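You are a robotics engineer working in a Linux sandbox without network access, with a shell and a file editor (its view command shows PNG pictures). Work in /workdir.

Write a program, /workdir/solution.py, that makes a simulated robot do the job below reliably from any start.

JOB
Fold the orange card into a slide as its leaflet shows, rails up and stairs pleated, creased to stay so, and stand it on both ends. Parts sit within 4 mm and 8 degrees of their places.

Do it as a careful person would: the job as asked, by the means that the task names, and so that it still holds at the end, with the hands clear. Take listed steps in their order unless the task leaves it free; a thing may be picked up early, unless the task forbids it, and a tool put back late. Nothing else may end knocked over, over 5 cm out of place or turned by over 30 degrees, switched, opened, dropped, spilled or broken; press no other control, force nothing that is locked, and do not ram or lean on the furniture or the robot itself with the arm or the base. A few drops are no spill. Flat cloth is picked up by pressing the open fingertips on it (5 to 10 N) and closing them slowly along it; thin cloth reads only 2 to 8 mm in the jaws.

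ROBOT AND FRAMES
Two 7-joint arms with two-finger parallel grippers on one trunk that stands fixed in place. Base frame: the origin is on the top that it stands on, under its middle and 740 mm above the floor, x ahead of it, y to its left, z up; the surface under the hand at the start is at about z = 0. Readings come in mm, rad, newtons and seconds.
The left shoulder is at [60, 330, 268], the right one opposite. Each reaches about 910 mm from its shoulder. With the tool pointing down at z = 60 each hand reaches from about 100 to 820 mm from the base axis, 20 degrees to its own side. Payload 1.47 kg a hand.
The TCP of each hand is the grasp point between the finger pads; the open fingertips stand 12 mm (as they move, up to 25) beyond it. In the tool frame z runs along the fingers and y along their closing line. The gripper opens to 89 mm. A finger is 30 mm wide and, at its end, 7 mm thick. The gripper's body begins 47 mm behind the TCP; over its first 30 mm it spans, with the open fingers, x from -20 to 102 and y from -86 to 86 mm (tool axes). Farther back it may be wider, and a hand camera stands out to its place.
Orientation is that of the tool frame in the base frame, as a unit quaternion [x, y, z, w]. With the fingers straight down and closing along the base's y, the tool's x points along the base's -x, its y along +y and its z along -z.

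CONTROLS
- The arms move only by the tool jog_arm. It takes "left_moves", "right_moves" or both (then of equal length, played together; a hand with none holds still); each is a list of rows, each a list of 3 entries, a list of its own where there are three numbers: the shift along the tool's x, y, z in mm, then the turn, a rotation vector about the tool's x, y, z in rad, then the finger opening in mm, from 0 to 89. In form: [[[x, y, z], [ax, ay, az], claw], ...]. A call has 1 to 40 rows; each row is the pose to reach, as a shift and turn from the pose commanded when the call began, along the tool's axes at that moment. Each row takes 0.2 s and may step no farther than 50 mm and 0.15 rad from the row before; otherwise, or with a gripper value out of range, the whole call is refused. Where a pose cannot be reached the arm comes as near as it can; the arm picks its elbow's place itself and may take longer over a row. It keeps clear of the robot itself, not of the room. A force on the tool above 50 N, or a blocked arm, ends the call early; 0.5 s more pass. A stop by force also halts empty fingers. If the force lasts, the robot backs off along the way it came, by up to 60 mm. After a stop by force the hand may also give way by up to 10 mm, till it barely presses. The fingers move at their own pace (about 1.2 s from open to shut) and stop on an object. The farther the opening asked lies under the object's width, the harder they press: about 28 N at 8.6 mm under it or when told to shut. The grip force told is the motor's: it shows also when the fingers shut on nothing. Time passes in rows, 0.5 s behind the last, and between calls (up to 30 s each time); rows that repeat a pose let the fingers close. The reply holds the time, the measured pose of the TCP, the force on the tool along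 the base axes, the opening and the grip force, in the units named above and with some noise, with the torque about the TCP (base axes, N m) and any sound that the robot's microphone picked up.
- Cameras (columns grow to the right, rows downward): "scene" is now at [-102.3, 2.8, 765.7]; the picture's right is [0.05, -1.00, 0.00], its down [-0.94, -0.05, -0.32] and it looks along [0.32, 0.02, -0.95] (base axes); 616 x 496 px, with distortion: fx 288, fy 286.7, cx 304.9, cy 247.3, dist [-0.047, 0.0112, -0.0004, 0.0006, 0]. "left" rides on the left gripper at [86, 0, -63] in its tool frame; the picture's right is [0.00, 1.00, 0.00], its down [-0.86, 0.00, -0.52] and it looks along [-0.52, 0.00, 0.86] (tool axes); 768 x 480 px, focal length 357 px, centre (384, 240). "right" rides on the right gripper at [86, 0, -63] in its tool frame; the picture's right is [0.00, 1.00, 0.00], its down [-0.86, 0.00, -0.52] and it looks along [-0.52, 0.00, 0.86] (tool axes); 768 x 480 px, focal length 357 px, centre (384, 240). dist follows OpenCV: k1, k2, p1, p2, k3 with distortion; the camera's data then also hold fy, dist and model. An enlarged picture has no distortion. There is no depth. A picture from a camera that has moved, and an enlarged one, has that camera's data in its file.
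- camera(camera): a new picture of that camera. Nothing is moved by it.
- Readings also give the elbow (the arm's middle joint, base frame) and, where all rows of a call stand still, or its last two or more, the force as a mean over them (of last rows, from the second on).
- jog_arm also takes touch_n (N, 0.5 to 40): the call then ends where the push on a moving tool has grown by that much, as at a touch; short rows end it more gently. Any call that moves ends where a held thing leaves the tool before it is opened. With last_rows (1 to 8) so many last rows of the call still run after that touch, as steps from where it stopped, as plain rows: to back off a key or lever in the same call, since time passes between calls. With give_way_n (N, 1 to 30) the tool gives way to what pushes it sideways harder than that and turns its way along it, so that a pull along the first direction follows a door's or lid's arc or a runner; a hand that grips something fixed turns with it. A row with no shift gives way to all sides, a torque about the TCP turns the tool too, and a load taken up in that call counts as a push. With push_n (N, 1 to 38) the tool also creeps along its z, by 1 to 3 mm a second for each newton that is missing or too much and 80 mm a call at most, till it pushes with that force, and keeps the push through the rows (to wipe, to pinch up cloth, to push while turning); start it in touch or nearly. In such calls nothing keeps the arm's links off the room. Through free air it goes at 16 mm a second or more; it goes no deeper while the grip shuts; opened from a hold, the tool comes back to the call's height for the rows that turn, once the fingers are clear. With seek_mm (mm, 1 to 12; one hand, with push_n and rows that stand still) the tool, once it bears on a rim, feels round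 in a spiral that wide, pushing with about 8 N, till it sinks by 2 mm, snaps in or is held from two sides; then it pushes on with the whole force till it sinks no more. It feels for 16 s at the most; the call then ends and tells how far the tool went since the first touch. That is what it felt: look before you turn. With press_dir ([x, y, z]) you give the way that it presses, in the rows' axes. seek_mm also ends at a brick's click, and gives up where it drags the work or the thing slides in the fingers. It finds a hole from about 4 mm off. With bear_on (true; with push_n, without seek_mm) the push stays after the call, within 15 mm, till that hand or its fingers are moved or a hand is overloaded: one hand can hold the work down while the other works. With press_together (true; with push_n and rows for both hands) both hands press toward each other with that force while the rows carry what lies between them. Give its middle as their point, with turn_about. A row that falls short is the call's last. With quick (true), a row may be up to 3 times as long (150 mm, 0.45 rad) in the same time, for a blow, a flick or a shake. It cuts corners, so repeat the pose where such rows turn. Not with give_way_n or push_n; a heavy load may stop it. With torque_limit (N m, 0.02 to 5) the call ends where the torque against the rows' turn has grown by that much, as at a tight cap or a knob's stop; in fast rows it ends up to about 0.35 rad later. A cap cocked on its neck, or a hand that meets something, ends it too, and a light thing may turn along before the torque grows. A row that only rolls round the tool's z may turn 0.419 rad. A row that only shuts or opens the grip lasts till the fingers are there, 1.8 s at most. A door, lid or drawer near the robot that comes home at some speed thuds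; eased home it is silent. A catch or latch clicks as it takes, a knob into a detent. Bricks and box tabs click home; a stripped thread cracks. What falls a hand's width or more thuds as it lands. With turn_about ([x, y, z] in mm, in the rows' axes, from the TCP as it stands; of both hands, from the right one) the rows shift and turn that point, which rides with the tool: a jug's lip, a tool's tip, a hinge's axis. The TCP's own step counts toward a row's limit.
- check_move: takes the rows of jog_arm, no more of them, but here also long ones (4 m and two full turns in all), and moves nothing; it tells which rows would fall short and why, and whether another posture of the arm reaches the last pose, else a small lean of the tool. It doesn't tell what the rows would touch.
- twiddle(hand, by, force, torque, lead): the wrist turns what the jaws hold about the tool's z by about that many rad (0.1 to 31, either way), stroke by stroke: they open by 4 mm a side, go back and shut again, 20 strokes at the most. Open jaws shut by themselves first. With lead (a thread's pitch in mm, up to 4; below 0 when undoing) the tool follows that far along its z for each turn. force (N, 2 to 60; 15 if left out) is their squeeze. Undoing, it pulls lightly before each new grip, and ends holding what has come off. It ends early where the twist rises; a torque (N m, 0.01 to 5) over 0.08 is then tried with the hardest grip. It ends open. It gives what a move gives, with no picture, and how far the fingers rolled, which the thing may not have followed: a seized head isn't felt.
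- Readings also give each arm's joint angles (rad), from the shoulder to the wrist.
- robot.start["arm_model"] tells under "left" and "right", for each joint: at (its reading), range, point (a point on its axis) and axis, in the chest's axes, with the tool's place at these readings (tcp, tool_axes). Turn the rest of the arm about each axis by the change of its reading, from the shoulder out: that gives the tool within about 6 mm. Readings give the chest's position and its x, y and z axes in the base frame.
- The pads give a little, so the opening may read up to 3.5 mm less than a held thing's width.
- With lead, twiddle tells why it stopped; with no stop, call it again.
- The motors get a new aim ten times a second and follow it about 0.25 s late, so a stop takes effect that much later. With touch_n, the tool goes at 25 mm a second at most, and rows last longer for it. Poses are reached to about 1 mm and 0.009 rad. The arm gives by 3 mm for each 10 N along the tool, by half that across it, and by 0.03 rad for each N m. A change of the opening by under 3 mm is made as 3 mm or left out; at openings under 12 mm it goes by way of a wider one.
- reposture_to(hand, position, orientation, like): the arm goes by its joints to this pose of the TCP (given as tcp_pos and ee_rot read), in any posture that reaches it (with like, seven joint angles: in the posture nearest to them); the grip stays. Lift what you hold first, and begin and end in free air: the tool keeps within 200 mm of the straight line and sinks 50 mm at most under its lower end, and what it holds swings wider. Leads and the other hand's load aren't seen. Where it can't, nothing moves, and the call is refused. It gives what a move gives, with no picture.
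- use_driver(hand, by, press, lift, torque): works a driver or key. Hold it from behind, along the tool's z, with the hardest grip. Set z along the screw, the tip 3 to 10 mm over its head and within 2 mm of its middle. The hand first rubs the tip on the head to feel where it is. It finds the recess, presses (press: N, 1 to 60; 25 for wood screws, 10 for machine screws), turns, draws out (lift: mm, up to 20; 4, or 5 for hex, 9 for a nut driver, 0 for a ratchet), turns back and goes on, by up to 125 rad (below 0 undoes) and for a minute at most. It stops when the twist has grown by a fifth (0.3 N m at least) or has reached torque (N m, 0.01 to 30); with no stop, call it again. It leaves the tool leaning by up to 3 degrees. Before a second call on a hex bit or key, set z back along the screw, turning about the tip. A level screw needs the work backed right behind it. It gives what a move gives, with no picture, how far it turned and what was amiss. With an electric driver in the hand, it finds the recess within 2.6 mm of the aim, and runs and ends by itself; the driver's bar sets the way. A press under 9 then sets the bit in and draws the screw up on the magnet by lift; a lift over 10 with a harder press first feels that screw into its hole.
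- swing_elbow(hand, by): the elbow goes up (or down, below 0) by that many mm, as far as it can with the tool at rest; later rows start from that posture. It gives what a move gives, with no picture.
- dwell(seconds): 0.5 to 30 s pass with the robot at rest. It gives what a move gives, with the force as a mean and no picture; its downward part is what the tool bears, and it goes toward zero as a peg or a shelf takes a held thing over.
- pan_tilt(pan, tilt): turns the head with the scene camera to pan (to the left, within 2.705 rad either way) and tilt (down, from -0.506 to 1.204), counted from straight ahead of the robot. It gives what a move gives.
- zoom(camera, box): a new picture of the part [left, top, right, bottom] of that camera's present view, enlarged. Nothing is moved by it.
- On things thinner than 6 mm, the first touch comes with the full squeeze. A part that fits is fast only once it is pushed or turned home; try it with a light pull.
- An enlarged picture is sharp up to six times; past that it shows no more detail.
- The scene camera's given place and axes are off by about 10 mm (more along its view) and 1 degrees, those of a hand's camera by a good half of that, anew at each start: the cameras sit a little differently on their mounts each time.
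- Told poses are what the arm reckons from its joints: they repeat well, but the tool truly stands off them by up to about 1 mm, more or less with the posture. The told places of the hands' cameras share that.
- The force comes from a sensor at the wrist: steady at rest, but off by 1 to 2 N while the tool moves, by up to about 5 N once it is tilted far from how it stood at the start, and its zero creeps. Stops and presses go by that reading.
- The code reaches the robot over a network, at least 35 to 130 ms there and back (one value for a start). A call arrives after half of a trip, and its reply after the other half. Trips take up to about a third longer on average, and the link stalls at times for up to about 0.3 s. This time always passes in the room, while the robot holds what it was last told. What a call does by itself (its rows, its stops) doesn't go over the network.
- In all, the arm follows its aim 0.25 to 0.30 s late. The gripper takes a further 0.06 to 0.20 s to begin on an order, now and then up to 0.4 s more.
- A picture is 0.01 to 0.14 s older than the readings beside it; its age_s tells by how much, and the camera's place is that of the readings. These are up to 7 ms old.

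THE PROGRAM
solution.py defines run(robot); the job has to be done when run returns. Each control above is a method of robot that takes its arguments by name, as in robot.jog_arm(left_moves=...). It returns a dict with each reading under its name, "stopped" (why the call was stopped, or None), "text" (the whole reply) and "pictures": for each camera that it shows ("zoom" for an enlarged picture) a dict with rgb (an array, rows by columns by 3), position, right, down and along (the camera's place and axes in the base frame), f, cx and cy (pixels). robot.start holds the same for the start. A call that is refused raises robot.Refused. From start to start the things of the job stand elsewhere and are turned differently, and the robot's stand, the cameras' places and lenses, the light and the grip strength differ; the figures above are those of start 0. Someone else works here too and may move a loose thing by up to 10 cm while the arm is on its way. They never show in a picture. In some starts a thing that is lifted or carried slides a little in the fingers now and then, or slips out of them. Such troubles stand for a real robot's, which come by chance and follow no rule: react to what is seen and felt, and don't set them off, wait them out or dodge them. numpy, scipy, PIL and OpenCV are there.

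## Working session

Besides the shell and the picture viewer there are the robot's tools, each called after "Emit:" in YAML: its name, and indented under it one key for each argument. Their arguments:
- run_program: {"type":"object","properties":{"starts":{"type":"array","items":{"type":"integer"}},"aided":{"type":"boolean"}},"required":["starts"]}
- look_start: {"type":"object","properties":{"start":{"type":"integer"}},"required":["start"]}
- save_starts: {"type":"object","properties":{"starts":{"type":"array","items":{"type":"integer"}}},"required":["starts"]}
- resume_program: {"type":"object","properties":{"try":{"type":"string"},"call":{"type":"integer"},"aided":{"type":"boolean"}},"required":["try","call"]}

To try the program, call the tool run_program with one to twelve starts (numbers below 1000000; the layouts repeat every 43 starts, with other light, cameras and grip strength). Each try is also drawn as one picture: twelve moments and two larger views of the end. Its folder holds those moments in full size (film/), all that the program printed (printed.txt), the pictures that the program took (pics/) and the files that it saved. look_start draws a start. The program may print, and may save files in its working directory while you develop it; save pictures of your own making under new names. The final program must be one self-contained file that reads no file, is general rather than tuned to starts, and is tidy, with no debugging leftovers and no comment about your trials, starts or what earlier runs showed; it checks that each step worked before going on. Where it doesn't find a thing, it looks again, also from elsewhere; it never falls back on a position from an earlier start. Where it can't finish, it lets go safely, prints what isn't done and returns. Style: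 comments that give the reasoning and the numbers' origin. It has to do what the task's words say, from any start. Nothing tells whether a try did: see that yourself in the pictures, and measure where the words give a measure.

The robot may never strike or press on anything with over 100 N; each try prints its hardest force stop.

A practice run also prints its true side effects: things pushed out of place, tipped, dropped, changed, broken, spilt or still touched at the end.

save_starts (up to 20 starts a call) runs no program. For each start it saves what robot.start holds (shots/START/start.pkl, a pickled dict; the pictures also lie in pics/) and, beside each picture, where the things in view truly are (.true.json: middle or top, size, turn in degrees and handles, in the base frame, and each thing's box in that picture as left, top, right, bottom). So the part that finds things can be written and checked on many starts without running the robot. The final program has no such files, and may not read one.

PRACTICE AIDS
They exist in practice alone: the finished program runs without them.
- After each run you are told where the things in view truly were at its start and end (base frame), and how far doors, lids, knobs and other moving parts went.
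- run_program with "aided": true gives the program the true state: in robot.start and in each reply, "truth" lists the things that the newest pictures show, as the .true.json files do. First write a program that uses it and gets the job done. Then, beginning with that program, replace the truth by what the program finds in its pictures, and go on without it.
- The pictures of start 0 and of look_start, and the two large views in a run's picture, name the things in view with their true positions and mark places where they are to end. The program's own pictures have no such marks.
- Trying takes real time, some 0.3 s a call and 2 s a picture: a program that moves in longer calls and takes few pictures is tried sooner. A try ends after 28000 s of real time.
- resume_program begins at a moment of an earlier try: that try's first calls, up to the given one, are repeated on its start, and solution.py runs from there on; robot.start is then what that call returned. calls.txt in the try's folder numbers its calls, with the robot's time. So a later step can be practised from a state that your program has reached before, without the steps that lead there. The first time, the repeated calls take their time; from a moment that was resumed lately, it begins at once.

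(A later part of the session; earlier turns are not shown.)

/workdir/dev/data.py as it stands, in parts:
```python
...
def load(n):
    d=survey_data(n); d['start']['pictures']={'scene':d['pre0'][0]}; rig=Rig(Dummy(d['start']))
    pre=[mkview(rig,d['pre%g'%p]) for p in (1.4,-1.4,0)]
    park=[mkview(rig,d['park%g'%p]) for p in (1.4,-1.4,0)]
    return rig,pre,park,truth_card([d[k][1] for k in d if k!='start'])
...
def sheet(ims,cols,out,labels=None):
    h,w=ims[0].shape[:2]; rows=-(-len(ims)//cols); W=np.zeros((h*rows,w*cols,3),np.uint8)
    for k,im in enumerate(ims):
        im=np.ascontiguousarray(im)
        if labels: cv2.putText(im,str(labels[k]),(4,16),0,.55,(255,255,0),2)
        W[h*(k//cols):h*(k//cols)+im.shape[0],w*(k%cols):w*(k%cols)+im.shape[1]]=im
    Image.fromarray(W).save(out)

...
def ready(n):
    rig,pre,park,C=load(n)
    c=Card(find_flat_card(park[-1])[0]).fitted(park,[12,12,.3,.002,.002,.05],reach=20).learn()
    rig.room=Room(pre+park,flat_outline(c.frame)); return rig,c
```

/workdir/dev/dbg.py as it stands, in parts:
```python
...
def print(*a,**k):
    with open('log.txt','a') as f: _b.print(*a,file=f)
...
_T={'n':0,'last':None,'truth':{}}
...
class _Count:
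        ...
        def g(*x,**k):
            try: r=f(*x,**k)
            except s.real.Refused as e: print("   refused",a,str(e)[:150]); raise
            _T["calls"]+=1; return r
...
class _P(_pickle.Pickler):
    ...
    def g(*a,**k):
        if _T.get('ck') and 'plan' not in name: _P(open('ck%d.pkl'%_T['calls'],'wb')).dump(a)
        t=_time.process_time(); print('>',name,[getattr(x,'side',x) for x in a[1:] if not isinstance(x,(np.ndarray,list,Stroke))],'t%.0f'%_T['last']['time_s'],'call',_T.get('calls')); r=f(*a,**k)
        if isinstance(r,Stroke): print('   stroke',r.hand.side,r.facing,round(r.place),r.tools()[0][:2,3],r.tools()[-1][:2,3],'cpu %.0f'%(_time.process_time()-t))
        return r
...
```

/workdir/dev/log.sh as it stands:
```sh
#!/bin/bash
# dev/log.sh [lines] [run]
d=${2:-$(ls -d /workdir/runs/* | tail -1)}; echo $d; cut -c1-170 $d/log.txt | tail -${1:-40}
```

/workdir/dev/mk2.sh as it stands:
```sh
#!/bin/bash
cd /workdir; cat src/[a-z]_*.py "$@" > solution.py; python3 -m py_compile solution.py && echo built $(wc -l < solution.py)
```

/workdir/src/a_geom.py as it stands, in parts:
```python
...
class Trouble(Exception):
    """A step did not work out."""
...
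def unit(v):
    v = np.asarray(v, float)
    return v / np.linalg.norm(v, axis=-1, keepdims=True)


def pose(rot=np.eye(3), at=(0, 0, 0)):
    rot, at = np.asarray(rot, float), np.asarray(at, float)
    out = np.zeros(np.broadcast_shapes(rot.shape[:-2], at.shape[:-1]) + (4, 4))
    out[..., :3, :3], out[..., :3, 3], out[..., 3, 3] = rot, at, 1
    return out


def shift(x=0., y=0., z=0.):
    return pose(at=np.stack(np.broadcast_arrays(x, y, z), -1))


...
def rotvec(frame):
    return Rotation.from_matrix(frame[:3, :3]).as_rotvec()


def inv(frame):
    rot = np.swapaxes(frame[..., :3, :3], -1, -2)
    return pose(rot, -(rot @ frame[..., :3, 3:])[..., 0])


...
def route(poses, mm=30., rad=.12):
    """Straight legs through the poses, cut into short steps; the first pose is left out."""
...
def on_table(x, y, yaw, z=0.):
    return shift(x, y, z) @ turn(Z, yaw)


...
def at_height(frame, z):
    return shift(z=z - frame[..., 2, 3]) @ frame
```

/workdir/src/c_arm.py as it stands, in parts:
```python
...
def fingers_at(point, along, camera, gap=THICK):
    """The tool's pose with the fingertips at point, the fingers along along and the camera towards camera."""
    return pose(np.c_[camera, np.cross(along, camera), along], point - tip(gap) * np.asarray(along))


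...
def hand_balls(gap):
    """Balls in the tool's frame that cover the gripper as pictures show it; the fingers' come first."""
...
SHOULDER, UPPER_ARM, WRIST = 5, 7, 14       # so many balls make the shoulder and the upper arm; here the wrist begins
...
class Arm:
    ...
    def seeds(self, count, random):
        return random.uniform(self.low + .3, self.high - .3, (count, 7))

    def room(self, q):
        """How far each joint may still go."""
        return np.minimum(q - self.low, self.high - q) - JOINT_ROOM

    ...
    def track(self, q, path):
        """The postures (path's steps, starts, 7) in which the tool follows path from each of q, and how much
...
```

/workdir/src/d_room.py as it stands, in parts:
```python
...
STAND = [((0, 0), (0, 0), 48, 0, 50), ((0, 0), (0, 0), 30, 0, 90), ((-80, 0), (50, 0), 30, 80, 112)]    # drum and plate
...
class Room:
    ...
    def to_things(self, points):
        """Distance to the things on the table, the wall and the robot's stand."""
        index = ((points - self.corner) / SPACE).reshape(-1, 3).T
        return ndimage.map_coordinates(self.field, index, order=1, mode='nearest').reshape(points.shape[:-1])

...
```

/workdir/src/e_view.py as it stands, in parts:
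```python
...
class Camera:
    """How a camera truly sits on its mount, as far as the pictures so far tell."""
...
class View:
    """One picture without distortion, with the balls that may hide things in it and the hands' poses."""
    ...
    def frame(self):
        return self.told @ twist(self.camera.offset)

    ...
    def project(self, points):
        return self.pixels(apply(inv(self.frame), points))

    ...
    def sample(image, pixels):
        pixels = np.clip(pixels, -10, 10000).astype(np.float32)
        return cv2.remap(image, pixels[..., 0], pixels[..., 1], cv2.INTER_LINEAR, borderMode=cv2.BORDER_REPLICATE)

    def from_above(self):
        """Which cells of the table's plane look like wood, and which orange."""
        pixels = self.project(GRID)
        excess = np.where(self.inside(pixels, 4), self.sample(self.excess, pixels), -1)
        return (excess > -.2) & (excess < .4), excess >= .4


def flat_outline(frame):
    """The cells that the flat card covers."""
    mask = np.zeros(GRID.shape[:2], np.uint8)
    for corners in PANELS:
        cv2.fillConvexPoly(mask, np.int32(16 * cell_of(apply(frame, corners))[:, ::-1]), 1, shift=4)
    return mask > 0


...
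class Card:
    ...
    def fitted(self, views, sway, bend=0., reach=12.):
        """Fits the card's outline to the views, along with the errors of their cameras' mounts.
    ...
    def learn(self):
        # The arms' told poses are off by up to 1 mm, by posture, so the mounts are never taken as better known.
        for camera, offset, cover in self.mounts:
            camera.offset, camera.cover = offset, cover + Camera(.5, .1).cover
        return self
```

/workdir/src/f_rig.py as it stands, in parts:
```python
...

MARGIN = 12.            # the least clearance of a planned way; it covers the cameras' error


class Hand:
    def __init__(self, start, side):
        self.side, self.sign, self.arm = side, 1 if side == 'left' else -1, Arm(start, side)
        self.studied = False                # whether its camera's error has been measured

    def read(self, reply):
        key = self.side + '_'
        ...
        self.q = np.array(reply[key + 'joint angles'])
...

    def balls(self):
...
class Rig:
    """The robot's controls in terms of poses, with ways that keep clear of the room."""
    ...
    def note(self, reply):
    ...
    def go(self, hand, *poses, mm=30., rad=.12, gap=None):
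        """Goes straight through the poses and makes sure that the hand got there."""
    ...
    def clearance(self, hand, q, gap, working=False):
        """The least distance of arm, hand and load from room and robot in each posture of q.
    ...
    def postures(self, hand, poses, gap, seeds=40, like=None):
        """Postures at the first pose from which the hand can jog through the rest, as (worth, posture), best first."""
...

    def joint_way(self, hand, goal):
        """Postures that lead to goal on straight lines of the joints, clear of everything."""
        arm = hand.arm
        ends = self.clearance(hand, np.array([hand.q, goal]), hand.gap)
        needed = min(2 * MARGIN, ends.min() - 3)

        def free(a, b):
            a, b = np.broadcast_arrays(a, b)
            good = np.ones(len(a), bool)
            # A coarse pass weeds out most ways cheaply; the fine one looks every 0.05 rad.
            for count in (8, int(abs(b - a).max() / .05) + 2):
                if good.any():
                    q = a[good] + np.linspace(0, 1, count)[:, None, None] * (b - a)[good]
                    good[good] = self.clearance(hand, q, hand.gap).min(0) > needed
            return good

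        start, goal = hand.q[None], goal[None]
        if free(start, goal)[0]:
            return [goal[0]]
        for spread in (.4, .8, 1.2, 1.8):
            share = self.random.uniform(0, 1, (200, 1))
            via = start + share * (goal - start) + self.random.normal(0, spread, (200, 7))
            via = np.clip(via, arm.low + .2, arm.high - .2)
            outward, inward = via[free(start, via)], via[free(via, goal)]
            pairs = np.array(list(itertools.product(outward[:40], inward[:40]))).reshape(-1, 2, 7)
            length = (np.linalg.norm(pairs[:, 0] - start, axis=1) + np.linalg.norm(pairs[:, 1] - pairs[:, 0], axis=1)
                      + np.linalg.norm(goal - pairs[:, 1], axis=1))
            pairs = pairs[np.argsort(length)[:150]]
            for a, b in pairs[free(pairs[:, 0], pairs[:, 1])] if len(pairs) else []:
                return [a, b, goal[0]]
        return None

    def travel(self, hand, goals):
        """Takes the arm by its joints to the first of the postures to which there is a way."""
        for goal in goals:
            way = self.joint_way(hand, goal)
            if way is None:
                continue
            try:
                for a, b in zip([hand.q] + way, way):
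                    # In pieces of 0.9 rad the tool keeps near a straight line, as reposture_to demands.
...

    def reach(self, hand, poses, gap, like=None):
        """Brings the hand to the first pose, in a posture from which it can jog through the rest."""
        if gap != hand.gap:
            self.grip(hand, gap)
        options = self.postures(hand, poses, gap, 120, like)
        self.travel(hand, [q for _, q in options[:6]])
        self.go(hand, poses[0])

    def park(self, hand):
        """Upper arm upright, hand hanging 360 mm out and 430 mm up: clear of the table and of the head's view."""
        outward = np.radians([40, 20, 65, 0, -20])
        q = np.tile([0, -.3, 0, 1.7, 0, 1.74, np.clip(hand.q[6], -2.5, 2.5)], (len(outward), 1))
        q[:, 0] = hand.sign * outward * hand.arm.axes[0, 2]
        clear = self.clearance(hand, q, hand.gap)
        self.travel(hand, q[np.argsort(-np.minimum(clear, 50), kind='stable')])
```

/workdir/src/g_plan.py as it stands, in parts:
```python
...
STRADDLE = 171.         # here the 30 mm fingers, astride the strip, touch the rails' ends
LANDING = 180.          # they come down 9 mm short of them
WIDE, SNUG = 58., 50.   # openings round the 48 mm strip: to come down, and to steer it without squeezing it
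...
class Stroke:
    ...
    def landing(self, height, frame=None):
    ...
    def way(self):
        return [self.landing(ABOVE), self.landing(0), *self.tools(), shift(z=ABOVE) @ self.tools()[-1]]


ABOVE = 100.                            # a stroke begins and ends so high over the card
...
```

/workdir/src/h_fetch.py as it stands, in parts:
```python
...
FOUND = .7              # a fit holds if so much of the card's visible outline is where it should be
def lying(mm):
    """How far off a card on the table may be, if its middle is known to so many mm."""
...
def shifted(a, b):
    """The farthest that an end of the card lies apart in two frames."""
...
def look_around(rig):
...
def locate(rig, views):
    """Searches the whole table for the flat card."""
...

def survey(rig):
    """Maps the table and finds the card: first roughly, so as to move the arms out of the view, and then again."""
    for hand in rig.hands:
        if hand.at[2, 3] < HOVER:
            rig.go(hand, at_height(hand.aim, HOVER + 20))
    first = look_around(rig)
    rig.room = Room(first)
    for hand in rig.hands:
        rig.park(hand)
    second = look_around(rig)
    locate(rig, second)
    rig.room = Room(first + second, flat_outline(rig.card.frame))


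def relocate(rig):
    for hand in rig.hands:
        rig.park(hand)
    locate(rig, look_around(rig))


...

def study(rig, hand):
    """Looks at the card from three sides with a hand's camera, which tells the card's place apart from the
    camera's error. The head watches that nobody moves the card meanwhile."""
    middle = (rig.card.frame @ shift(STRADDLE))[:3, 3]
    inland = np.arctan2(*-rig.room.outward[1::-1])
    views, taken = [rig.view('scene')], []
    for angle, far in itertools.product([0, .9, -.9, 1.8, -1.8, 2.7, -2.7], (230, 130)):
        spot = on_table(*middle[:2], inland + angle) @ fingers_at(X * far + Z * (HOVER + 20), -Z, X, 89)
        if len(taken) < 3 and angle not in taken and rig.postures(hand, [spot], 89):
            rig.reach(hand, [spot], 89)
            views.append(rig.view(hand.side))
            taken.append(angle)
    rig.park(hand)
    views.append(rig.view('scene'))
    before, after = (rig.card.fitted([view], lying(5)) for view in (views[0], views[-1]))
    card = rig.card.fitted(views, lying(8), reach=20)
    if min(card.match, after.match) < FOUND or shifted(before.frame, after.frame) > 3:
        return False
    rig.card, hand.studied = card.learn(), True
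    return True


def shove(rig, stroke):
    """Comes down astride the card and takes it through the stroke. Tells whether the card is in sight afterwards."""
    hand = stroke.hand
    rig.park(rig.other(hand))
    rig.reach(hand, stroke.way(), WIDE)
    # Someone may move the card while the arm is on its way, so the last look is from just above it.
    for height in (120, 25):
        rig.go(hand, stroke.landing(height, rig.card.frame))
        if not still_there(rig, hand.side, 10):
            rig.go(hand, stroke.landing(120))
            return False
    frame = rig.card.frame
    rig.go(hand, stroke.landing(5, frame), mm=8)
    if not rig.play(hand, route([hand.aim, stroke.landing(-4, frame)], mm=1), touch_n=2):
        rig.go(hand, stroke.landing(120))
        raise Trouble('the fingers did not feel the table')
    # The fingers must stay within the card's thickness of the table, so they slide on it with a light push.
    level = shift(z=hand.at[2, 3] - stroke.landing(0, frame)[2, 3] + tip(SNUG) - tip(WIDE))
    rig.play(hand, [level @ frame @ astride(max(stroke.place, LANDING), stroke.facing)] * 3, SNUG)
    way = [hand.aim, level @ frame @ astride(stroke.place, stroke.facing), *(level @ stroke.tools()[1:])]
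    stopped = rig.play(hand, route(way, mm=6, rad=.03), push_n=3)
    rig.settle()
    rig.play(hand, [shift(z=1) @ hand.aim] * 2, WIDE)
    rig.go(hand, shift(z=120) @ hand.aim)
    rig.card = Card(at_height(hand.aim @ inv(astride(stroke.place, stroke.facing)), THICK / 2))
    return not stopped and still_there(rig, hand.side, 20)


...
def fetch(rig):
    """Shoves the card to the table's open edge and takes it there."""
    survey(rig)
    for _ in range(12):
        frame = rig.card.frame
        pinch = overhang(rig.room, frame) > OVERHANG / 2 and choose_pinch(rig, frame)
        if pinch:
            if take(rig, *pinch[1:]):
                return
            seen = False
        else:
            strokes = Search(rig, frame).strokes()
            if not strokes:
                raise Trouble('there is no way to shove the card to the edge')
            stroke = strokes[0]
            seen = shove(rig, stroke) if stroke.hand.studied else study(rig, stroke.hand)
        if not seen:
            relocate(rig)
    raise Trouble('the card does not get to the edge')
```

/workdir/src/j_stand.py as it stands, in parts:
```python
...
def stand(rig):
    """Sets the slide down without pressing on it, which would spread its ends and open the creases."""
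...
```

```bash
cd /workdir; d=$(ls -d runs/* | tail -1); cut -c1-1500 $d/log.txt
```

```text
> survey [] t0 call 0
 fit1 t26 n3 match 0.99 moved [ 1.5 14.1  0. ] [ 0.   0.  -1.8] 
[-0.2 -0.4  1.4  2.6  0.6  0.7  2.4]
{'stopped': None, 'text': "left hand would fall short: row 10, 11, 12, 13 (row 10: the arm would meet the robot's body; short by 10.0 mm and 0.0 rad; no clear posture reaches the last pose from here)", 'left hand would fall short': "row 10, 11, 12, 13 (row 10: the arm would meet the robot's body; short by 10.0 mm and 0.0 rad; no clear posture reaches the last pose from here)"}
left hand would fall short: row 2 (row 2: the arm would meet the robot's body; short by 50.0 mm and 0.0 rad; no clear posture reaches the last pose from here)
```

```bash
cd /workdir; cat > dev/r3.py <<'E'
import re
@_guard
def run(robot):
    rig=Rig(_Count(robot)); survey(rig); hand=rig.hands[0]; rig.card=None; out=[]
    def tool(x,y,yaw,gap=WIDE,z=10): return on_table(x,y,np.radians(yaw),z)@fingers_at(0*Z,-Z,X,gap)
    def probe(poses,gap):
        steps=[inv(hand.aim)@g for g in poses]
        t=robot.check_move(left_moves=[[s[:3,3].tolist(),rotvec(s).tolist(),gap] for s in steps])['text']
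        m=re.search(r'\(row (\d+): ([^;]*)',t); return (int(m[1])-1,m[2]) if m else (None,t)
    def line(a,b,yaws,gap=WIDE,z=10):
        for yaw in yaws:
            try: rig.reach(hand,[tool(*a,yaw,gap,z+60),tool(*a,yaw,gap,z)],gap)
            except Trouble as e: print('skip',a,yaw,e); continue
            for bb in b:
                P=[tool(*p,yaw,gap,z) for p in np.linspace(a,bb,40)]; k,why=probe(P,gap)
                if k is None: print(a,bb,yaw,'free'); continue
                P=[tool(*p,yaw,gap,z) for p in np.linspace(P[max(k-2,0)][:2,3],P[k][:2,3],8)]; k2,why=probe(P,gap); g=P[k2 if k2 is not None else -1]
                q=hand.arm.track(hand.q[None],route([hand.aim,g],10))[0][-1]; ce,r=hand.arm.balls(q[0],hand_balls(gap)); d=rig.room.to_things(ce)-r; d[:SHOULDER]=99
                print('gap',gap,'z',z,'yaw',yaw,'stop',g[:2,3],'model %.0f ball %d links %.0f'%(d.min(),d.argmin()-18,d[:18].min()),why[-18:]); out.append((g,gap,q[0],why))
            rig.go(hand,tool(*a,yaw,gap,z+60))
    line((200,-20),[(50,0),(50,-40),(50,40)],[90,45,0,135,180])
    line((200,-20),[(50,0),(50,-40)],[90],89)
    line((200,-20),[(50,0)],[90],20)
    line((200,-20),[(50,0)],[90,0],WIDE,100)
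    line((40,-160),[(40,-20),(0,-20),(70,-20),(60,-290),(20,-290)],[0,180,45])
    line((150,-170),[(70,-290),(130,-330)],[90,-90,-30])
    _pickle.dump(out,open('probes.pkl','wb'))
E
dev/mk2.sh dev/dbg.py dev/r3.py
```

```text
built 1566
```

Emit:
run_program:
  starts: [3]

```text
start 3: the program ran to its end; ended at 80 s after 88 calls; force stops 0; side effects: none; picture: runs/047_start3/film.png
truly, at the start (base frame, mm): orange card slide middle [144.0, -26.0, 1.0], turned -92.0 degrees; slide leaflet middle [467.0, -60.0, 133.0], turned -82.0 degrees; orange card slide far rail middle [177.0, -28.0, 1.0], turned to 0.0 degrees (shut 92.0, open 0.0); orange card slide lower tread middle [136.0, -248.0, 1.0], turned to -0.0 degrees (shut 94.0, open 0.0); orange card slide bottom riser middle [135.0, -276.0, 1.0], turned to -0.0 degrees (shut -94.0, open 0.0); orange card slide middle riser middle [137.0, -220.0, 1.0], turned to -0.0 degrees (shut -94.0, open 0.0); orange card slide upper tread middle [138.0, -192.0, 1.0], turned to -0.0 degrees (shut 94.0, open 0.0); orange card slide near rail middle [112.0, -26.0, 1.0], turned to 0.0 degrees (shut 92.0, open 0.0); orange card slide top riser middle [139.0, -164.0, 1.0], turned to -0.0 degrees (shut -94.0, open 0.0); orange card slide platform middle [141.0, -128.0, 1.0], turned to -0.0 degrees (shut -42.0, open 0.0)
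truly, at the end (base frame, mm): orange card slide middle [144.0, -26.0, 1.0], turned -92.0 degrees; orange card slide far rail middle [177.0, -28.0, 1.0], turned to 0.0 degrees (shut 92.0, open 0.0); orange card slide near rail middle [112.0, -26.0, 1.0], turned to 0.0 degrees (shut 92.0, open 0.0); orange card slide platform middle [141.0, -128.0, 1.0], turned to -0.0 degrees (shut -42.0, open 0.0); orange card slide top riser middle [139.0, -164.0, 1.0], turned to -0.0 degrees (shut -94.0, open 0.0); orange card slide upper tread middle [138.0, -192.0, 1.0], turned to -0.0 degrees (shut 94.0, open 0.0); orange card slide middle riser middle [137.0, -220.0, 1.0], turned to -0.0 degrees (shut -94.0, open 0.0); slide leaflet middle [467.0, -60.0, 133.0], turned -82.0 degrees; orange card slide lower tread middle [136.0, -248.0, 1.0], turned to -0.0 degrees (shut 94.0, open 0.0); orange card slide bottom riser middle [135.0, -276.0, 1.0], turned to -0.0 degrees (shut -94.0, open 0.0); water chute middle [438.0, -667.0, 48.0], turned -90.0 degrees; tower staircase middle [275.0, -600.0, 35.0], turned -90.0 degrees; slide tower middle [275.0, -680.0, 41.0], turned -90.0 degrees; beaded lane line middle [375.0, -675.0, 23.0], turned -90.0 degrees
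truly, parts that move: orange card slide far rail turns from 92 (shut) to 0 (open) degrees: 0 at the start, 0 to 0 on the way, 0 at the end; orange card slide lower tread turns from 94 (shut) to 0 (open) degrees: -0 at the start, -0 to -0 on the way, -0 at the end; orange card slide bottom riser turns from -94 (shut) to 0 (open) degrees: -0 at the start, -0 to -0 on the way, -0 at the end; orange card slide middle riser turns from -94 (shut) to 0 (open) degrees: -0 at the start, -0 to -0 on the way, -0 at the end; orange card slide upper tread turns from 94 (shut) to 0 (open) degrees: -0 at the start, -0 to -0 on the way, -0 at the end; orange card slide near rail turns from 92 (shut) to 0 (open) degrees: 0 at the start, 0 to 0 on the way, 0 at the end; orange card slide top riser turns from -94 (shut) to 0 (open) degrees: -0 at the start, -0 to -0 on the way, -0 at the end; orange card slide platform turns from -42 (shut) to 0 (open) degrees: -0 at the start, -0 to -0 on the way, -0 at the end
```

```bash
cd /workdir; dev/log.sh 70 | grep -v text:
```

```text
/workdir/runs/047_start3
> survey [] t0 call 0
 fit1 t26 n3 match 1.00 moved [ 1.5 14.   0. ] [ 0.   0.  -1.8] 
gap 58.0 z 10 yaw 90 stop [106.   -7.5] model -28 ball 11 links 5 t the robot's body
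gap 58.0 z 10 yaw 90 stop [ 90.7 -34.6] model -24 ball 11 links -13 t the robot's body
gap 58.0 z 10 yaw 90 stop [104.9  18. ] model -25 ball 11 links 14 t the robot's body
gap 58.0 z 10 yaw 45 stop [85.7 -4.8] model -33 ball 11 links -5 t the robot's body
gap 58.0 z 10 yaw 45 stop [ 85.7 -35.2] model -33 ball 11 links -15 t the robot's body
gap 58.0 z 10 yaw 45 stop [61.5 35.4] model -29 ball 10 links 12 t the robot's body
gap 58.0 z 10 yaw 0 stop [67.6 -2.3] model -33 ball 11 links -9 t the robot's body
gap 58.0 z 10 yaw 0 stop [ 65.4 -37.9] model -33 ball 11 links -28 t the robot's body
gap 58.0 z 10 yaw 0 stop [65.4 33.8] model -33 ball 10 links 14 t the robot's body
gap 58.0 z 10 yaw 135 stop [88.5 -5.1] model -32 ball 11 links -12 ry row is in reach
gap 58.0 z 10 yaw 135 stop [ 90.7 -34.6] model -26 ball 14 links 10 t the robot's body
gap 58.0 z 10 yaw 135 stop [88.5 24.6] model -33 ball 11 links -20 ry row is in reach
skip (200, -20) 180 the left arm finds no clear way
gap 89 z 10 yaw 90 stop [115.4  -8.7] model -20 ball 9 links 3 t the robot's body
gap 89 z 10 yaw 90 stop [102.2 -33. ] model -18 ball 11 links 6 t the robot's body
gap 20 z 10 yaw 90 stop [96.2 -6.2] model -30 ball 11 links -10 ry row is in reach
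gap 58.0 z 100 yaw 90 stop [72.5 -3. ] model -15 ball 9 links -3 t the robot's body
(200, -20) (50, 0) 0 free
skip (40, -160) 0 the left arm finds no clear way
skip (40, -160) 180 the left arm finds no clear way
skip (40, -160) 45 the left arm finds no clear way
skip (150, -170) 90 the left arm finds no clear way
skip (150, -170) -90 the left arm finds no clear way
skip (150, -170) -30 the left arm finds no clear way
```

```bash
cd /workdir; cat > dev/r3.py <<'E'
@_guard
def run(robot):
    rig=Rig(_Count(robot)); survey(rig); hand=rig.hands[0]; out=[]
    def look(eye,target):
        along=unit(np.subtract(target,eye)); right=unit(np.cross(along,Z)); cam=pose(np.c_[right,np.cross(along,right),along],eye)
        mount=pose(np.c_[Y,unit([-.86,0,-.52]),unit([-.52,0,.86])],(86,0,-63))
        try: rig.reach(hand,[cam@inv(mount)],89)
        except Trouble as e: print('skip',eye,e); return
        p=robot.camera(camera='left')['pictures']['left']; out.append(p)
    study(rig,hand); print(rig.cameras['left'].offset)
    look((200,200,200),(0,0,90)); look((120,170,220),(20,0,90)); look((-200,200,120),(0,0,90)); look((260,60,230),(20,0,90)); look((-60,200,200),(20,0,90))
    _pickle.dump((out,rig.cameras['left'].offset),open('side.pkl','wb'))
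E
dev/mk2.sh dev/dbg.py dev/r3.py
```

```text
built 1551
```

Emit:
run_program:
  starts: [22]

```text
start 22: the program ran to its end; ended at 154 s after 94 calls; force stops 0; side effects: none; picture: runs/048_start22/film.png
truly, at the start (base frame, mm): orange card slide middle [142.0, -32.0, 1.0], turned -89.0 degrees; slide leaflet middle [469.0, -205.0, 133.0], turned -97.0 degrees; orange card slide lower tread middle [146.0, -254.0, 1.0], turned to -0.0 degrees (shut 94.0, open 0.0); orange card slide bottom riser middle [146.0, -282.0, 1.0], turned to -0.0 degrees (shut -94.0, open 0.0); orange card slide middle riser middle [145.0, -226.0, 1.0], turned to -0.0 degrees (shut -94.0, open 0.0); orange card slide upper tread middle [145.0, -198.0, 1.0], turned to -0.0 degrees (shut 94.0, open 0.0); orange card slide top riser middle [144.0, -170.0, 1.0], turned to -0.0 degrees (shut -94.0, open 0.0); orange card slide platform middle [144.0, -134.0, 1.0], turned to -0.0 degrees (shut -42.0, open 0.0); orange card slide far rail middle [174.0, -33.0, 1.0], turned to 0.0 degrees (shut 92.0, open 0.0); orange card slide near rail middle [110.0, -34.0, 1.0], turned to 0.0 degrees (shut 92.0, open 0.0)
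truly, at the end (base frame, mm): orange card slide middle [142.0, -32.0, 1.0], turned -89.0 degrees; orange card slide near rail middle [110.0, -34.0, 1.0], turned to 0.0 degrees (shut 92.0, open 0.0); orange card slide far rail middle [174.0, -33.0, 1.0], turned to 0.0 degrees (shut 92.0, open 0.0); orange card slide platform middle [144.0, -134.0, 1.0], turned to -0.0 degrees (shut -42.0, open 0.0); orange card slide top riser middle [144.0, -170.0, 1.0], turned to -0.0 degrees (shut -94.0, open 0.0); orange card slide upper tread middle [145.0, -198.0, 1.0], turned to -0.0 degrees (shut 94.0, open 0.0); orange card slide middle riser middle [145.0, -226.0, 1.0], turned to -0.0 degrees (shut -94.0, open 0.0); orange card slide lower tread middle [146.0, -254.0, 1.0], turned to -0.0 degrees (shut 94.0, open 0.0)
truly, parts that move: orange card slide lower tread turns from 94 (shut) to 0 (open) degrees: -0 at the start, -0 to -0 on the way, -0 at the end; orange card slide bottom riser turns from -94 (shut) to 0 (open) degrees: -0 at the start, -0 to -0 on the way, -0 at the end; orange card slide middle riser turns from -94 (shut) to 0 (open) degrees: -0 at the start, -0 to -0 on the way, -0 at the end; orange card slide upper tread turns from 94 (shut) to 0 (open) degrees: -0 at the start, -0 to -0 on the way, -0 at the end; orange card slide top riser turns from -94 (shut) to 0 (open) degrees: -0 at the start, -0 to -0 on the way, -0 at the end; orange card slide platform turns from -42 (shut) to 0 (open) degrees: -0 at the start, -0 to -0 on the way, -0 at the end; orange card slide far rail turns from 92 (shut) to 0 (open) degrees: 0 at the start, 0 to 0 on the way, 0 at the end; orange card slide near rail turns from 92 (shut) to 0 (open) degrees: 0 at the start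, 0 to 0 on the way, 0 at the end
```

```bash
cd /workdir; dev/log.sh 70 | grep -v text:; cat > dev/t_side.py <<'E'
exec(open('/workdir/dev/data.py').read())
out,off=pickle.load(open(glob.glob('/workdir/runs/048*/side.pkl')[0],'rb')); ims=[]
for p in out:
    cam=Camera(1,1); cam.offset=off; v=View(p,cam,np.zeros((0,4)),{},.5); im=p['rgb'].copy()
    for a,b,r,foot,top in STAND[:3]:
        t=np.linspace(0,2*np.pi,40); 
        for z in (foot,top):
            P=np.c_[r*np.cos(t)+np.where(np.cos(t)>0,b[0],a[0]),r*np.sin(t),z+0*t]
            cv2.polylines(im,[np.int32(v.project(P))],True,(255,0,0) if z==top else (0,255,0),1)
    ims.append(im[40:440,130:640])
sheet(ims,3,'pics/side.png')
E
python3 dev/t_side.py
```

```text
/workdir/runs/048_start22
> survey [] t0 call 0
 fit1 t27 n3 match 0.96 moved [  9.7 -15.1   0. ] [ 0.  -0.   1.5] 
> study ['left'] t27 call 19
 fit2 t53 n1 match 0.99 moved [ 0.1 -0.1 -0. ] [0. 0. 0.] 
 fit3 t53 n1 match 0.99 moved [ 0.1 -0.1 -0. ] [0.  0.  0.1] 
 fit4 t53 n5 match 1.00 moved [ 2.8 -0.1 -0. ] [-0.   0.  -0.5] 
[-3.6  5.6  0.2 -0.   0.  -0. ]
   refused reposture_to it found no way there; nothing moved
skip (120, 170, 220) the left arm finds no clear way
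   refused reposture_to it found no way there; nothing moved
   refused reposture_to it found no way there; nothing moved
   refused reposture_to it found no way there; nothing moved
   refused reposture_to it found no way there; nothing moved
   refused reposture_to it found no way there; nothing moved
skip (-200, 200, 120) the left arm finds no clear way
```

View /workdir/pics/side.png

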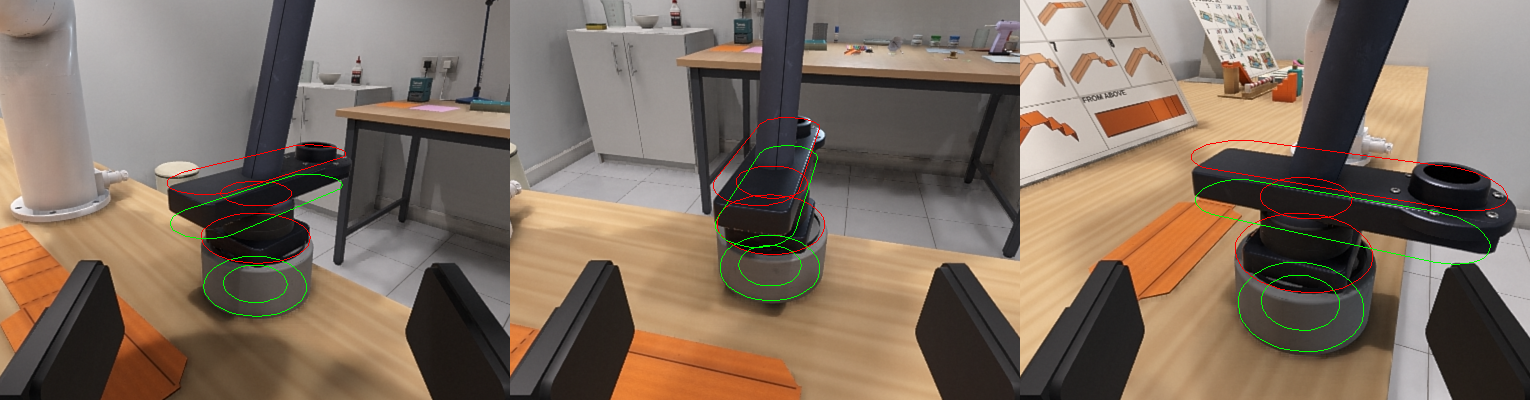

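```bash
cd /workdir
cat > src/d_room.py <<'E'
# ------------------------------------------------------------------------------------------------- room

CELL = 4.
GRID = np.stack(np.meshgrid(np.arange(-800, 800, CELL), np.arange(-900, 900, CELL), [0.], indexing='ij'), -1)[:, :, 0]
CLUTTER = 280.          # the tallest thing on the table is the leaflet, 265 mm
HOVER = 350.            # a hand that points down clears it with its TCP this high
DEPTH = 800.            # the table from its open edge to the wall
SPACE = 8.              # spacing of the table of distances
MARGIN = 12.            # the least clearance of a planned way; half of it is for the cameras' error
# The robot's own stand as upright boxes with round corners, measured in side views:
# middle (x, y), half the sides (x, y) without the corners, the corners' radius, foot and top.
STAND = [(0, 0, 0, 0, 50, 0, 50), (0, 0, 0, 0, 36, 0, 82), (-16, 0, 85, 21, 4, 82, 107), (-70, 0, 0, 0, 25, 82, 120)]
STAND += [(-.27 * (z - 95), 0, 16, 12, 4, z, z + 30) for z in range(100, 680, 30)]              # the leaning mast
for _y in (330, -330):                                                          # each arm's flange, column and plugs
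    STAND += [(60, _y, 0, 0, 64, 0, 12), (60, _y, 0, 0, 52, 0, 230), (25, _y, 35, 0, 26, 15, 75)]
HEAD = (-150, 0, 20, 0, 66, 684, 850)
# Balls that roughly fill the stand, to tell what it hides from a camera.
STAND_BALLS = np.array([(x + dx, y, z, wide + radius + 3) for x, y, long, wide, radius, foot, top in STAND
                        for dx in np.linspace(wide - long, long - wide, 1 + (long - wide) // 12)
                        for z in np.arange(foot + 10, top, 25)])


def cell_of(points):
    return (points[..., :2] - GRID[0, 0, :2]) / CELL


class Room:
    """Where the table is bare, where it ends, and how far any point is from all that must not be touched.

    A place up to the leaflet's height is free if some view shows bare table through it, or bare table lies under it."""

    def __init__(self, views, covered=False):
        """covered marks the cells under the card."""
        # The cells round the stand's feet are hidden by the robot itself.
        feet = np.linalg.norm(GRID, axis=-1) < 130
        for y in (330, -330):
            feet |= np.linalg.norm(GRID - (60, y, 0), axis=-1) < 110
        covered = ndimage.binary_dilation(covered & np.ones_like(feet), iterations=2)
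        grounds = []
        for view in views:
            wood, orange = view.from_above()
            ground = ndimage.binary_opening(wood | orange & covered, iterations=2)
            # The leaflet's drawings are as warm as wood, but small.
            labels, _ = ndimage.label(ground)
            grounds.append(ground & (np.bincount(labels.ravel()) * CELL ** 2 > 130 ** 2)[labels])
        # So are the door and far furniture, but they do not hang together with the table.
        wood = np.any(grounds, 0)
        labels, _ = ndimage.label(wood | feet)
        wood &= labels == np.bincount(labels[wood], minlength=1).argmax()
        if wood.sum() * CELL ** 2 < 300 ** 2:
            raise Trouble('the table is not to be seen')

        # The robot is mounted at the table's open side, so that is the nearest edge; the wall is at the opposite one.
        hull = cv2.convexHull(GRID[wood][:, :2].astype(np.float32))[:, 0]
        angles = np.radians(np.arange(0, 360, .2))
        normals = np.c_[np.cos(angles), np.sin(angles)]
        extent = (hull @ normals.T).max(0)
        self.outward, self.edge = np.r_[normals[extent.argmin()], 0], extent.min()

        self.bare = wood | feet | covered
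        blocked = ndimage.binary_opening(~self.bare & (self.beyond_edge(GRID) < -16), iterations=2)
        step = round(SPACE / CELL)
        plan = GRID[::step, ::step, None].astype(np.float32)
        z = np.arange(-120, 1000, SPACE, dtype=np.float32)
        field = np.maximum(DEPTH + self.beyond_edge(plan), 0 * z).astype(np.float32)
        grounds = [ndimage.binary_erosion(ground & wood).astype(np.float32) for ground in grounds]
        for level in np.arange(0, CLUTTER, 20, dtype=np.float32):
            solid = blocked.copy()
            for view, ground in zip(views, grounds):
                eye = view.frame[:3, 3]
                behind = eye + (GRID - eye) * eye[2] / max(eye[2] - level, 1)
                solid &= view.sample(ground, cell_of(behind)[..., ::-1]) < 1
            sideways = CELL * cv2.distanceTransform(np.uint8(~solid), cv2.DIST_L2, 0)[::step, ::step, None]
            field = np.minimum(field, np.hypot(sideways, np.maximum(abs(z - level - 10) - 10, 0)))
        for x, y, long, wide, radius, foot, top in STAND + [HEAD]:
            sideways = np.linalg.norm(np.maximum(abs(plan[..., :2] - np.float32([x, y])) - np.float32([long, wide]), 0), axis=-1)
            outside = np.hypot(np.maximum(sideways - radius, 0), np.maximum(0, np.maximum(foot - z, z - top)))
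            field = np.minimum(field, outside + MARGIN / 2)         # no camera is needed to place the stand
        self.field, self.corner = field, np.r_[GRID[0, 0, :2], z[0]]

    def beyond_edge(self, points):
        return points @ self.outward - self.edge

    def to_things(self, points):
        """Distance to the things on the table, the wall and the robot's stand."""
        index = ((points - self.corner) / SPACE).reshape(-1, 3).T
        return ndimage.map_coordinates(self.field, index, order=1, mode='nearest').reshape(points.shape[:-1])

    def to_table(self, points):
        return np.hypot(np.maximum(self.beyond_edge(points), 0), np.maximum(points[..., 2], 0))


E
python3 - <<'E'
s=open('src/f_rig.py').read()
s=s.replace("MARGIN = 12.            # the least clearance of a planned way; it covers the cameras' error\n\n\n","")
s=s.replace("        self.studied = False                # whether its camera's error has been measured\n","")
a=s.index("    def joint_way("); b=s.index("    def reach(self")
s=s[:a]+'''    def joint_way(self, hand, goal):
        """Postures that lead to goal on straight lines of the joints, clear of everything; None if none are found.

        Trees of such lines grow from both ends towards random postures till they meet."""
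        needed = min(2 * MARGIN, self.clearance(hand, np.array([hand.q, goal]), hand.gap).min() - 2)

        def free(a, b):
            a, b = np.broadcast_arrays(a, b)
            good = np.ones(len(a), bool)
            # A coarse pass weeds out most lines cheaply; the fine one looks every 0.04 rad.
            for count in (5, int(abs(b - a).max(initial=0) / .04) + 2):
                if good.any():
                    q = a[good] + np.linspace(0, 1, count)[:, None, None] * (b - a)[good]
                    good[good] = self.clearance(hand, q, hand.gap).min(0) > needed
            return good

        def nearest(tree, postures):
            return np.linalg.norm(np.array([way[-1] for way in tree]) - postures[:, None], axis=-1).argmin(1)

        def straightened(way):
            ahead = np.flatnonzero(free(way[0], np.array(way[1:])) | (np.arange(len(way) - 1) == 0))[-1] + 1
            return [way[ahead]] + (straightened(way[ahead:]) if ahead < len(way) - 1 else [])

        trees, new = ([[hand.q]], [[goal]]), [[goal]]
        for count in range(60):
            tree = trees[count % 2]
            ends = np.array([way[-1] for way in new]).reshape(-1, 7)
            mates = [tree[i] for i in nearest(tree, ends)]
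            for i in np.flatnonzero(free(ends, np.array([way[-1] for way in mates]).reshape(-1, 7)))[:1]:
                return straightened((mates[i] + new[i][::-1])[::-1 if count % 2 else 1])
            targets = hand.arm.seeds(100, self.random)
            stems = [tree[i] for i in nearest(tree, targets)]
            starts = np.array([way[-1] for way in stems])
            ends = starts + unit(targets - starts) * self.random.uniform(.1, 1., (len(stems), 1))
            new = [stems[i] + [ends[i]] for i in np.flatnonzero(free(starts, ends))]
            tree += new
        return None

    def travel(self, hand, goals):
        """Takes the arm by its joints to the first of the postures to which there is a way."""
        for goal in goals:
            way = self.joint_way(hand, goal)
            if way is None:
                continue
            try:
                for a, b in zip([hand.q] + way, way):
                    # In pieces of 0.6 rad the tool keeps near a straight line, so reposture_to makes no way of its own.
                    for q in np.linspace(a, b, int(np.ceil(abs(b - a).max() / .6 - .01)) + 1)[1:]:
                        self.repose(hand, q)
                return
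            except self.robot.Refused:
                continue
        raise Trouble(f'the {hand.side} arm finds no clear way')

    def repose(self, hand, q):
        goal = hand.arm.tool(q)
        stopped = self.note(self.robot.reposture_to(
            hand=hand.side, position=goal[:3, 3].tolist(), like=q.tolist(),
            orientation=Rotation.from_matrix(goal[:3, :3]).as_quat().tolist()))
        if stopped:
            raise Trouble(f'the {hand.side} arm was stopped on its way: {stopped}')
        hand.aim = goal

'''+s[b:]
open('src/f_rig.py','w').write(s)

s=open('src/h_fetch.py').read()
a=s.index("def survey("); b=s.index("def relocate(")
s=s[:a]+s[b:]
a=s.index("def study("); b=s.index("def shove(")
s=s[:a]+'''def study(rig, hand):
    """Looks at the card from three sides with a hand's camera, which tells the card's place apart from the camera's
    error, and gives the views. The head watches that nobody moves the card meanwhile; if so, there are none."""
    middle = (rig.card.frame @ shift(STRADDLE))[:3, 3]
    inland = np.arctan2(*-rig.room.outward[1::-1])
    views, taken = [rig.view('scene')], []
    for angle, far in itertools.product(hand.sign * np.array([.2, 1, -.6, 1.8, -1.4, 2.6, -2.2]), (230, 130)):
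        spot = on_table(*middle[:2], inland + angle) @ fingers_at(X * far + Z * (HOVER + 20), -Z, X, 89)
        if len(taken) < 3 and angle not in taken and rig.postures(hand, [spot], 89):
            rig.reach(hand, [spot], 89)
            views.append(rig.view(hand.side))
            taken.append(angle)
    rig.park(hand)
    views.append(rig.view('scene'))
    before, after = (rig.card.fitted([view], lying(5)) for view in (views[0], views[-1]))
    card = rig.card.fitted(views, lying(8), reach=20)
    if min(card.match, after.match) < FOUND or shifted(before.frame, after.frame) > 3:
        return []
    rig.card = card.learn()
    return views[1:-1]


def survey(rig):
    """Maps the table and finds the card: first roughly, so as to move the arms out of the head's view, then again, and
    last with the hands' cameras. They see what the arms hide from the head, and how far the leaflet leans back."""
    for hand in rig.hands:
        if hand.at[2, 3] < HOVER:
            rig.go(hand, at_height(hand.aim, HOVER + 20))
    views = look_around(rig)
    rig.room = Room(views)
    views += relocate(rig)
    rig.room = Room(views, flat_outline(rig.card.frame))
    for hand in rig.hands:
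        for _ in range(3):
            if close := study(rig, hand):
                break
            relocate(rig)
        else:
            raise Trouble('the card does not lie still')
        views += close
    rig.room = Room(views, flat_outline(rig.card.frame))


'''+s[b:]
s=s.replace("""    locate(rig, look_around(rig))
""","""    views = look_around(rig)
    locate(rig, views)
    return views
""")
s=s.replace("seen = shove(rig, stroke) if stroke.hand.studied else study(rig, stroke.hand)","seen = shove(rig, stroke)")
s=s.replace("rig.reach(hand, stroke.way(), WIDE)","rig.reach(hand, stroke.way(), WIDE, stroke.posture)").replace("(120, 25)","(ABOVE, 25)").replace("landing(120)","landing(ABOVE)").replace("shift(z=120)","shift(z=ABOVE)")
open('src/h_fetch.py','w').write(s)
s=open('src/g_plan.py').read()
s=s.replace("LANDING = 180.          # they come down 9 mm short of them","LANDING = 176.          # they come down 5 mm short of them")
open('src/g_plan.py','w').write(s)
E
cat > dev/r3.py <<'E'
@_guard
def run(robot):
    rig=Rig(_Count(robot)); pics=[]
    cam=rig.robot.real.camera; oldview=Rig.view
    def view(self,name):
        v=oldview(self,name); return v
    _init=View.__init__
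    def init(self,picture,*a): _init(self,picture,*a); self.pic=picture
    View.__init__=init; keep={}
    _room=Room.__init__
    def room(self,views,covered=False): _room(self,views,covered); keep['v']=list(views)
    Room.__init__=room
    survey(rig)
    name={c:k for k,c in rig.cameras.items()}
    start={k:v for k,v in robot.start.items() if k!='pictures'}
    _pickle.dump(dict(start=start,last={k:v for k,v in _T['last'].items() if k!='pictures'},wood=rig.wood,card=rig.card.frame,truth=_T['truth'],cams={k:(c.offset,c.cover) for k,c in rig.cameras.items()},
        views=[(name[v.camera],{**v.pic,'rgb':cv2.imencode('.png',v.pic['rgb'])[1]},v.balls) for v in keep['v']]),open('survey2.pkl','wb'))
E
dev/mk2.sh dev/dbg.py dev/r3.py; cat > /tmp/t.py <<'E'
exec(open('/workdir/dev/data.py').read())
t=time.time(); rig,c=ready(3); print(time.time()-t, rig.room.field.dtype, len(STAND_BALLS)); rig.card=c
for hand in rig.hands:
  for xy in [(40,-160),(150,-170),(60,150),(200,-20)]:
    P=[on_table(*xy,0,100)@fingers_at(0*Z,-Z,X,WIDE)]; hand.gap=WIDE
    o=rig.postures(hand,P,WIDE,200); t=time.time()
    if o: w=rig.joint_way(hand,o[0][1]); print(hand.side,xy,len(o),round(o[0][0]),w and len(w),w and np.abs(np.diff([hand.q]+w,axis=0)).max(1).sum().round(1),'%.1f'%(time.time()-t))
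E
OMP_NUM_THREADS=1 python3 /tmp/t.py
```

```text
built 1577
3.7290356159210205 float32 65
left (60, 150) 21 32 2 3.0 1.0
left (200, -20) 67 47 2 4.2 0.2
right (40, -160) 14 41 2 2.9 0.7
right (150, -170) 14 41 2 3.2 0.3
right (60, 150) 65 14 2 4.4 0.3
right (200, -20) 72 47 2 4.0 0.2
```

```bash
cd /workdir; python3 - <<'E'
s=open('src/f_rig.py').read()
a=s.index("    def park(self")
s=s[:a]+'''    def park(self, hand):
        """Stands the upper arm upright, with the shoulder's bulge turned outward and the hand hanging some 400 mm out
        and up: clear of the table, of the head's view and of the other arm's way."""
        bulge, outward = 2.6, np.radians([40, 20, 65, 0, 90])
        q = np.tile([bulge, .2, 0, 1.5, 0, 1.7, np.clip(hand.q[6], -2.5, 2.5)], (len(outward), 1))
        q[:, 2] = outward - bulge
        q[:, :3:2] *= hand.sign * np.sign(hand.arm.axes[0, 2])
        clear = self.clearance(hand, q, hand.gap)
        self.travel(hand, q[np.argsort(-np.minimum(clear, 50), kind='stable')])


'''
open('src/f_rig.py','w').write(s)
E
cat > /tmp/t.py <<'E'
exec(open('/workdir/dev/data.py').read())
rig,c=ready(3); rig.card=c
def travel(hand,goals):
    hand.q=goals[0]; hand.at=hand.aim=hand.arm.tool(hand.q); print(hand.q,hand.at[:3,2:].T,rig.clearance(hand,np.array(goals),89))
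rig.travel=travel
for h in rig.hands: rig.park(h)
for hand in rig.hands:
  for xy in [(40,-160),(150,-170),(60,150),(200,-20)]:
    P=[on_table(*xy,0,100)@fingers_at(0*Z,-Z,X,WIDE)]; hand.gap=WIDE
    o=rig.postures(hand,P,WIDE,200); t=time.time()
    if o: w=rig.joint_way(hand,o[0][1]); print(hand.side,xy,len(o),round(o[0][0]),w and len(w),w and np.abs(np.diff([hand.q]+w,axis=0)).max(1).sum().round(1),'%.1f'%(time.time()-t))
E
OMP_NUM_THREADS=1 python3 /tmp/t.py
```

```text
[-2.6   0.2   1.9   1.5   0.    1.7  -2.47] [[  0.13  -0.14  -0.98]
 [377.68 635.58 437.75]] [136.51 137.74  99.7  137.74  66.16]
[-2.6   0.2   1.9   1.5   0.    1.7  -2.42] [[   0.13    0.14   -0.98]
 [ 378.11 -635.42  437.84]] [138.52 138.68 102.42 138.68 138.68]
left (40, -160) 48 46 2 4.0 0.3
left (150, -170) 74 46 2 4.1 0.2
left (60, 150) 12 28 2 5.4 0.8
left (200, -20) 71 46 3 4.0 0.2
right (40, -160) 17 41 2 4.3 1.1
right (150, -170) 15 32 3 5.3 1.4
right (60, 150) 57 46 2 4.0 0.3
right (200, -20) 73 46 3 3.9 0.3
```

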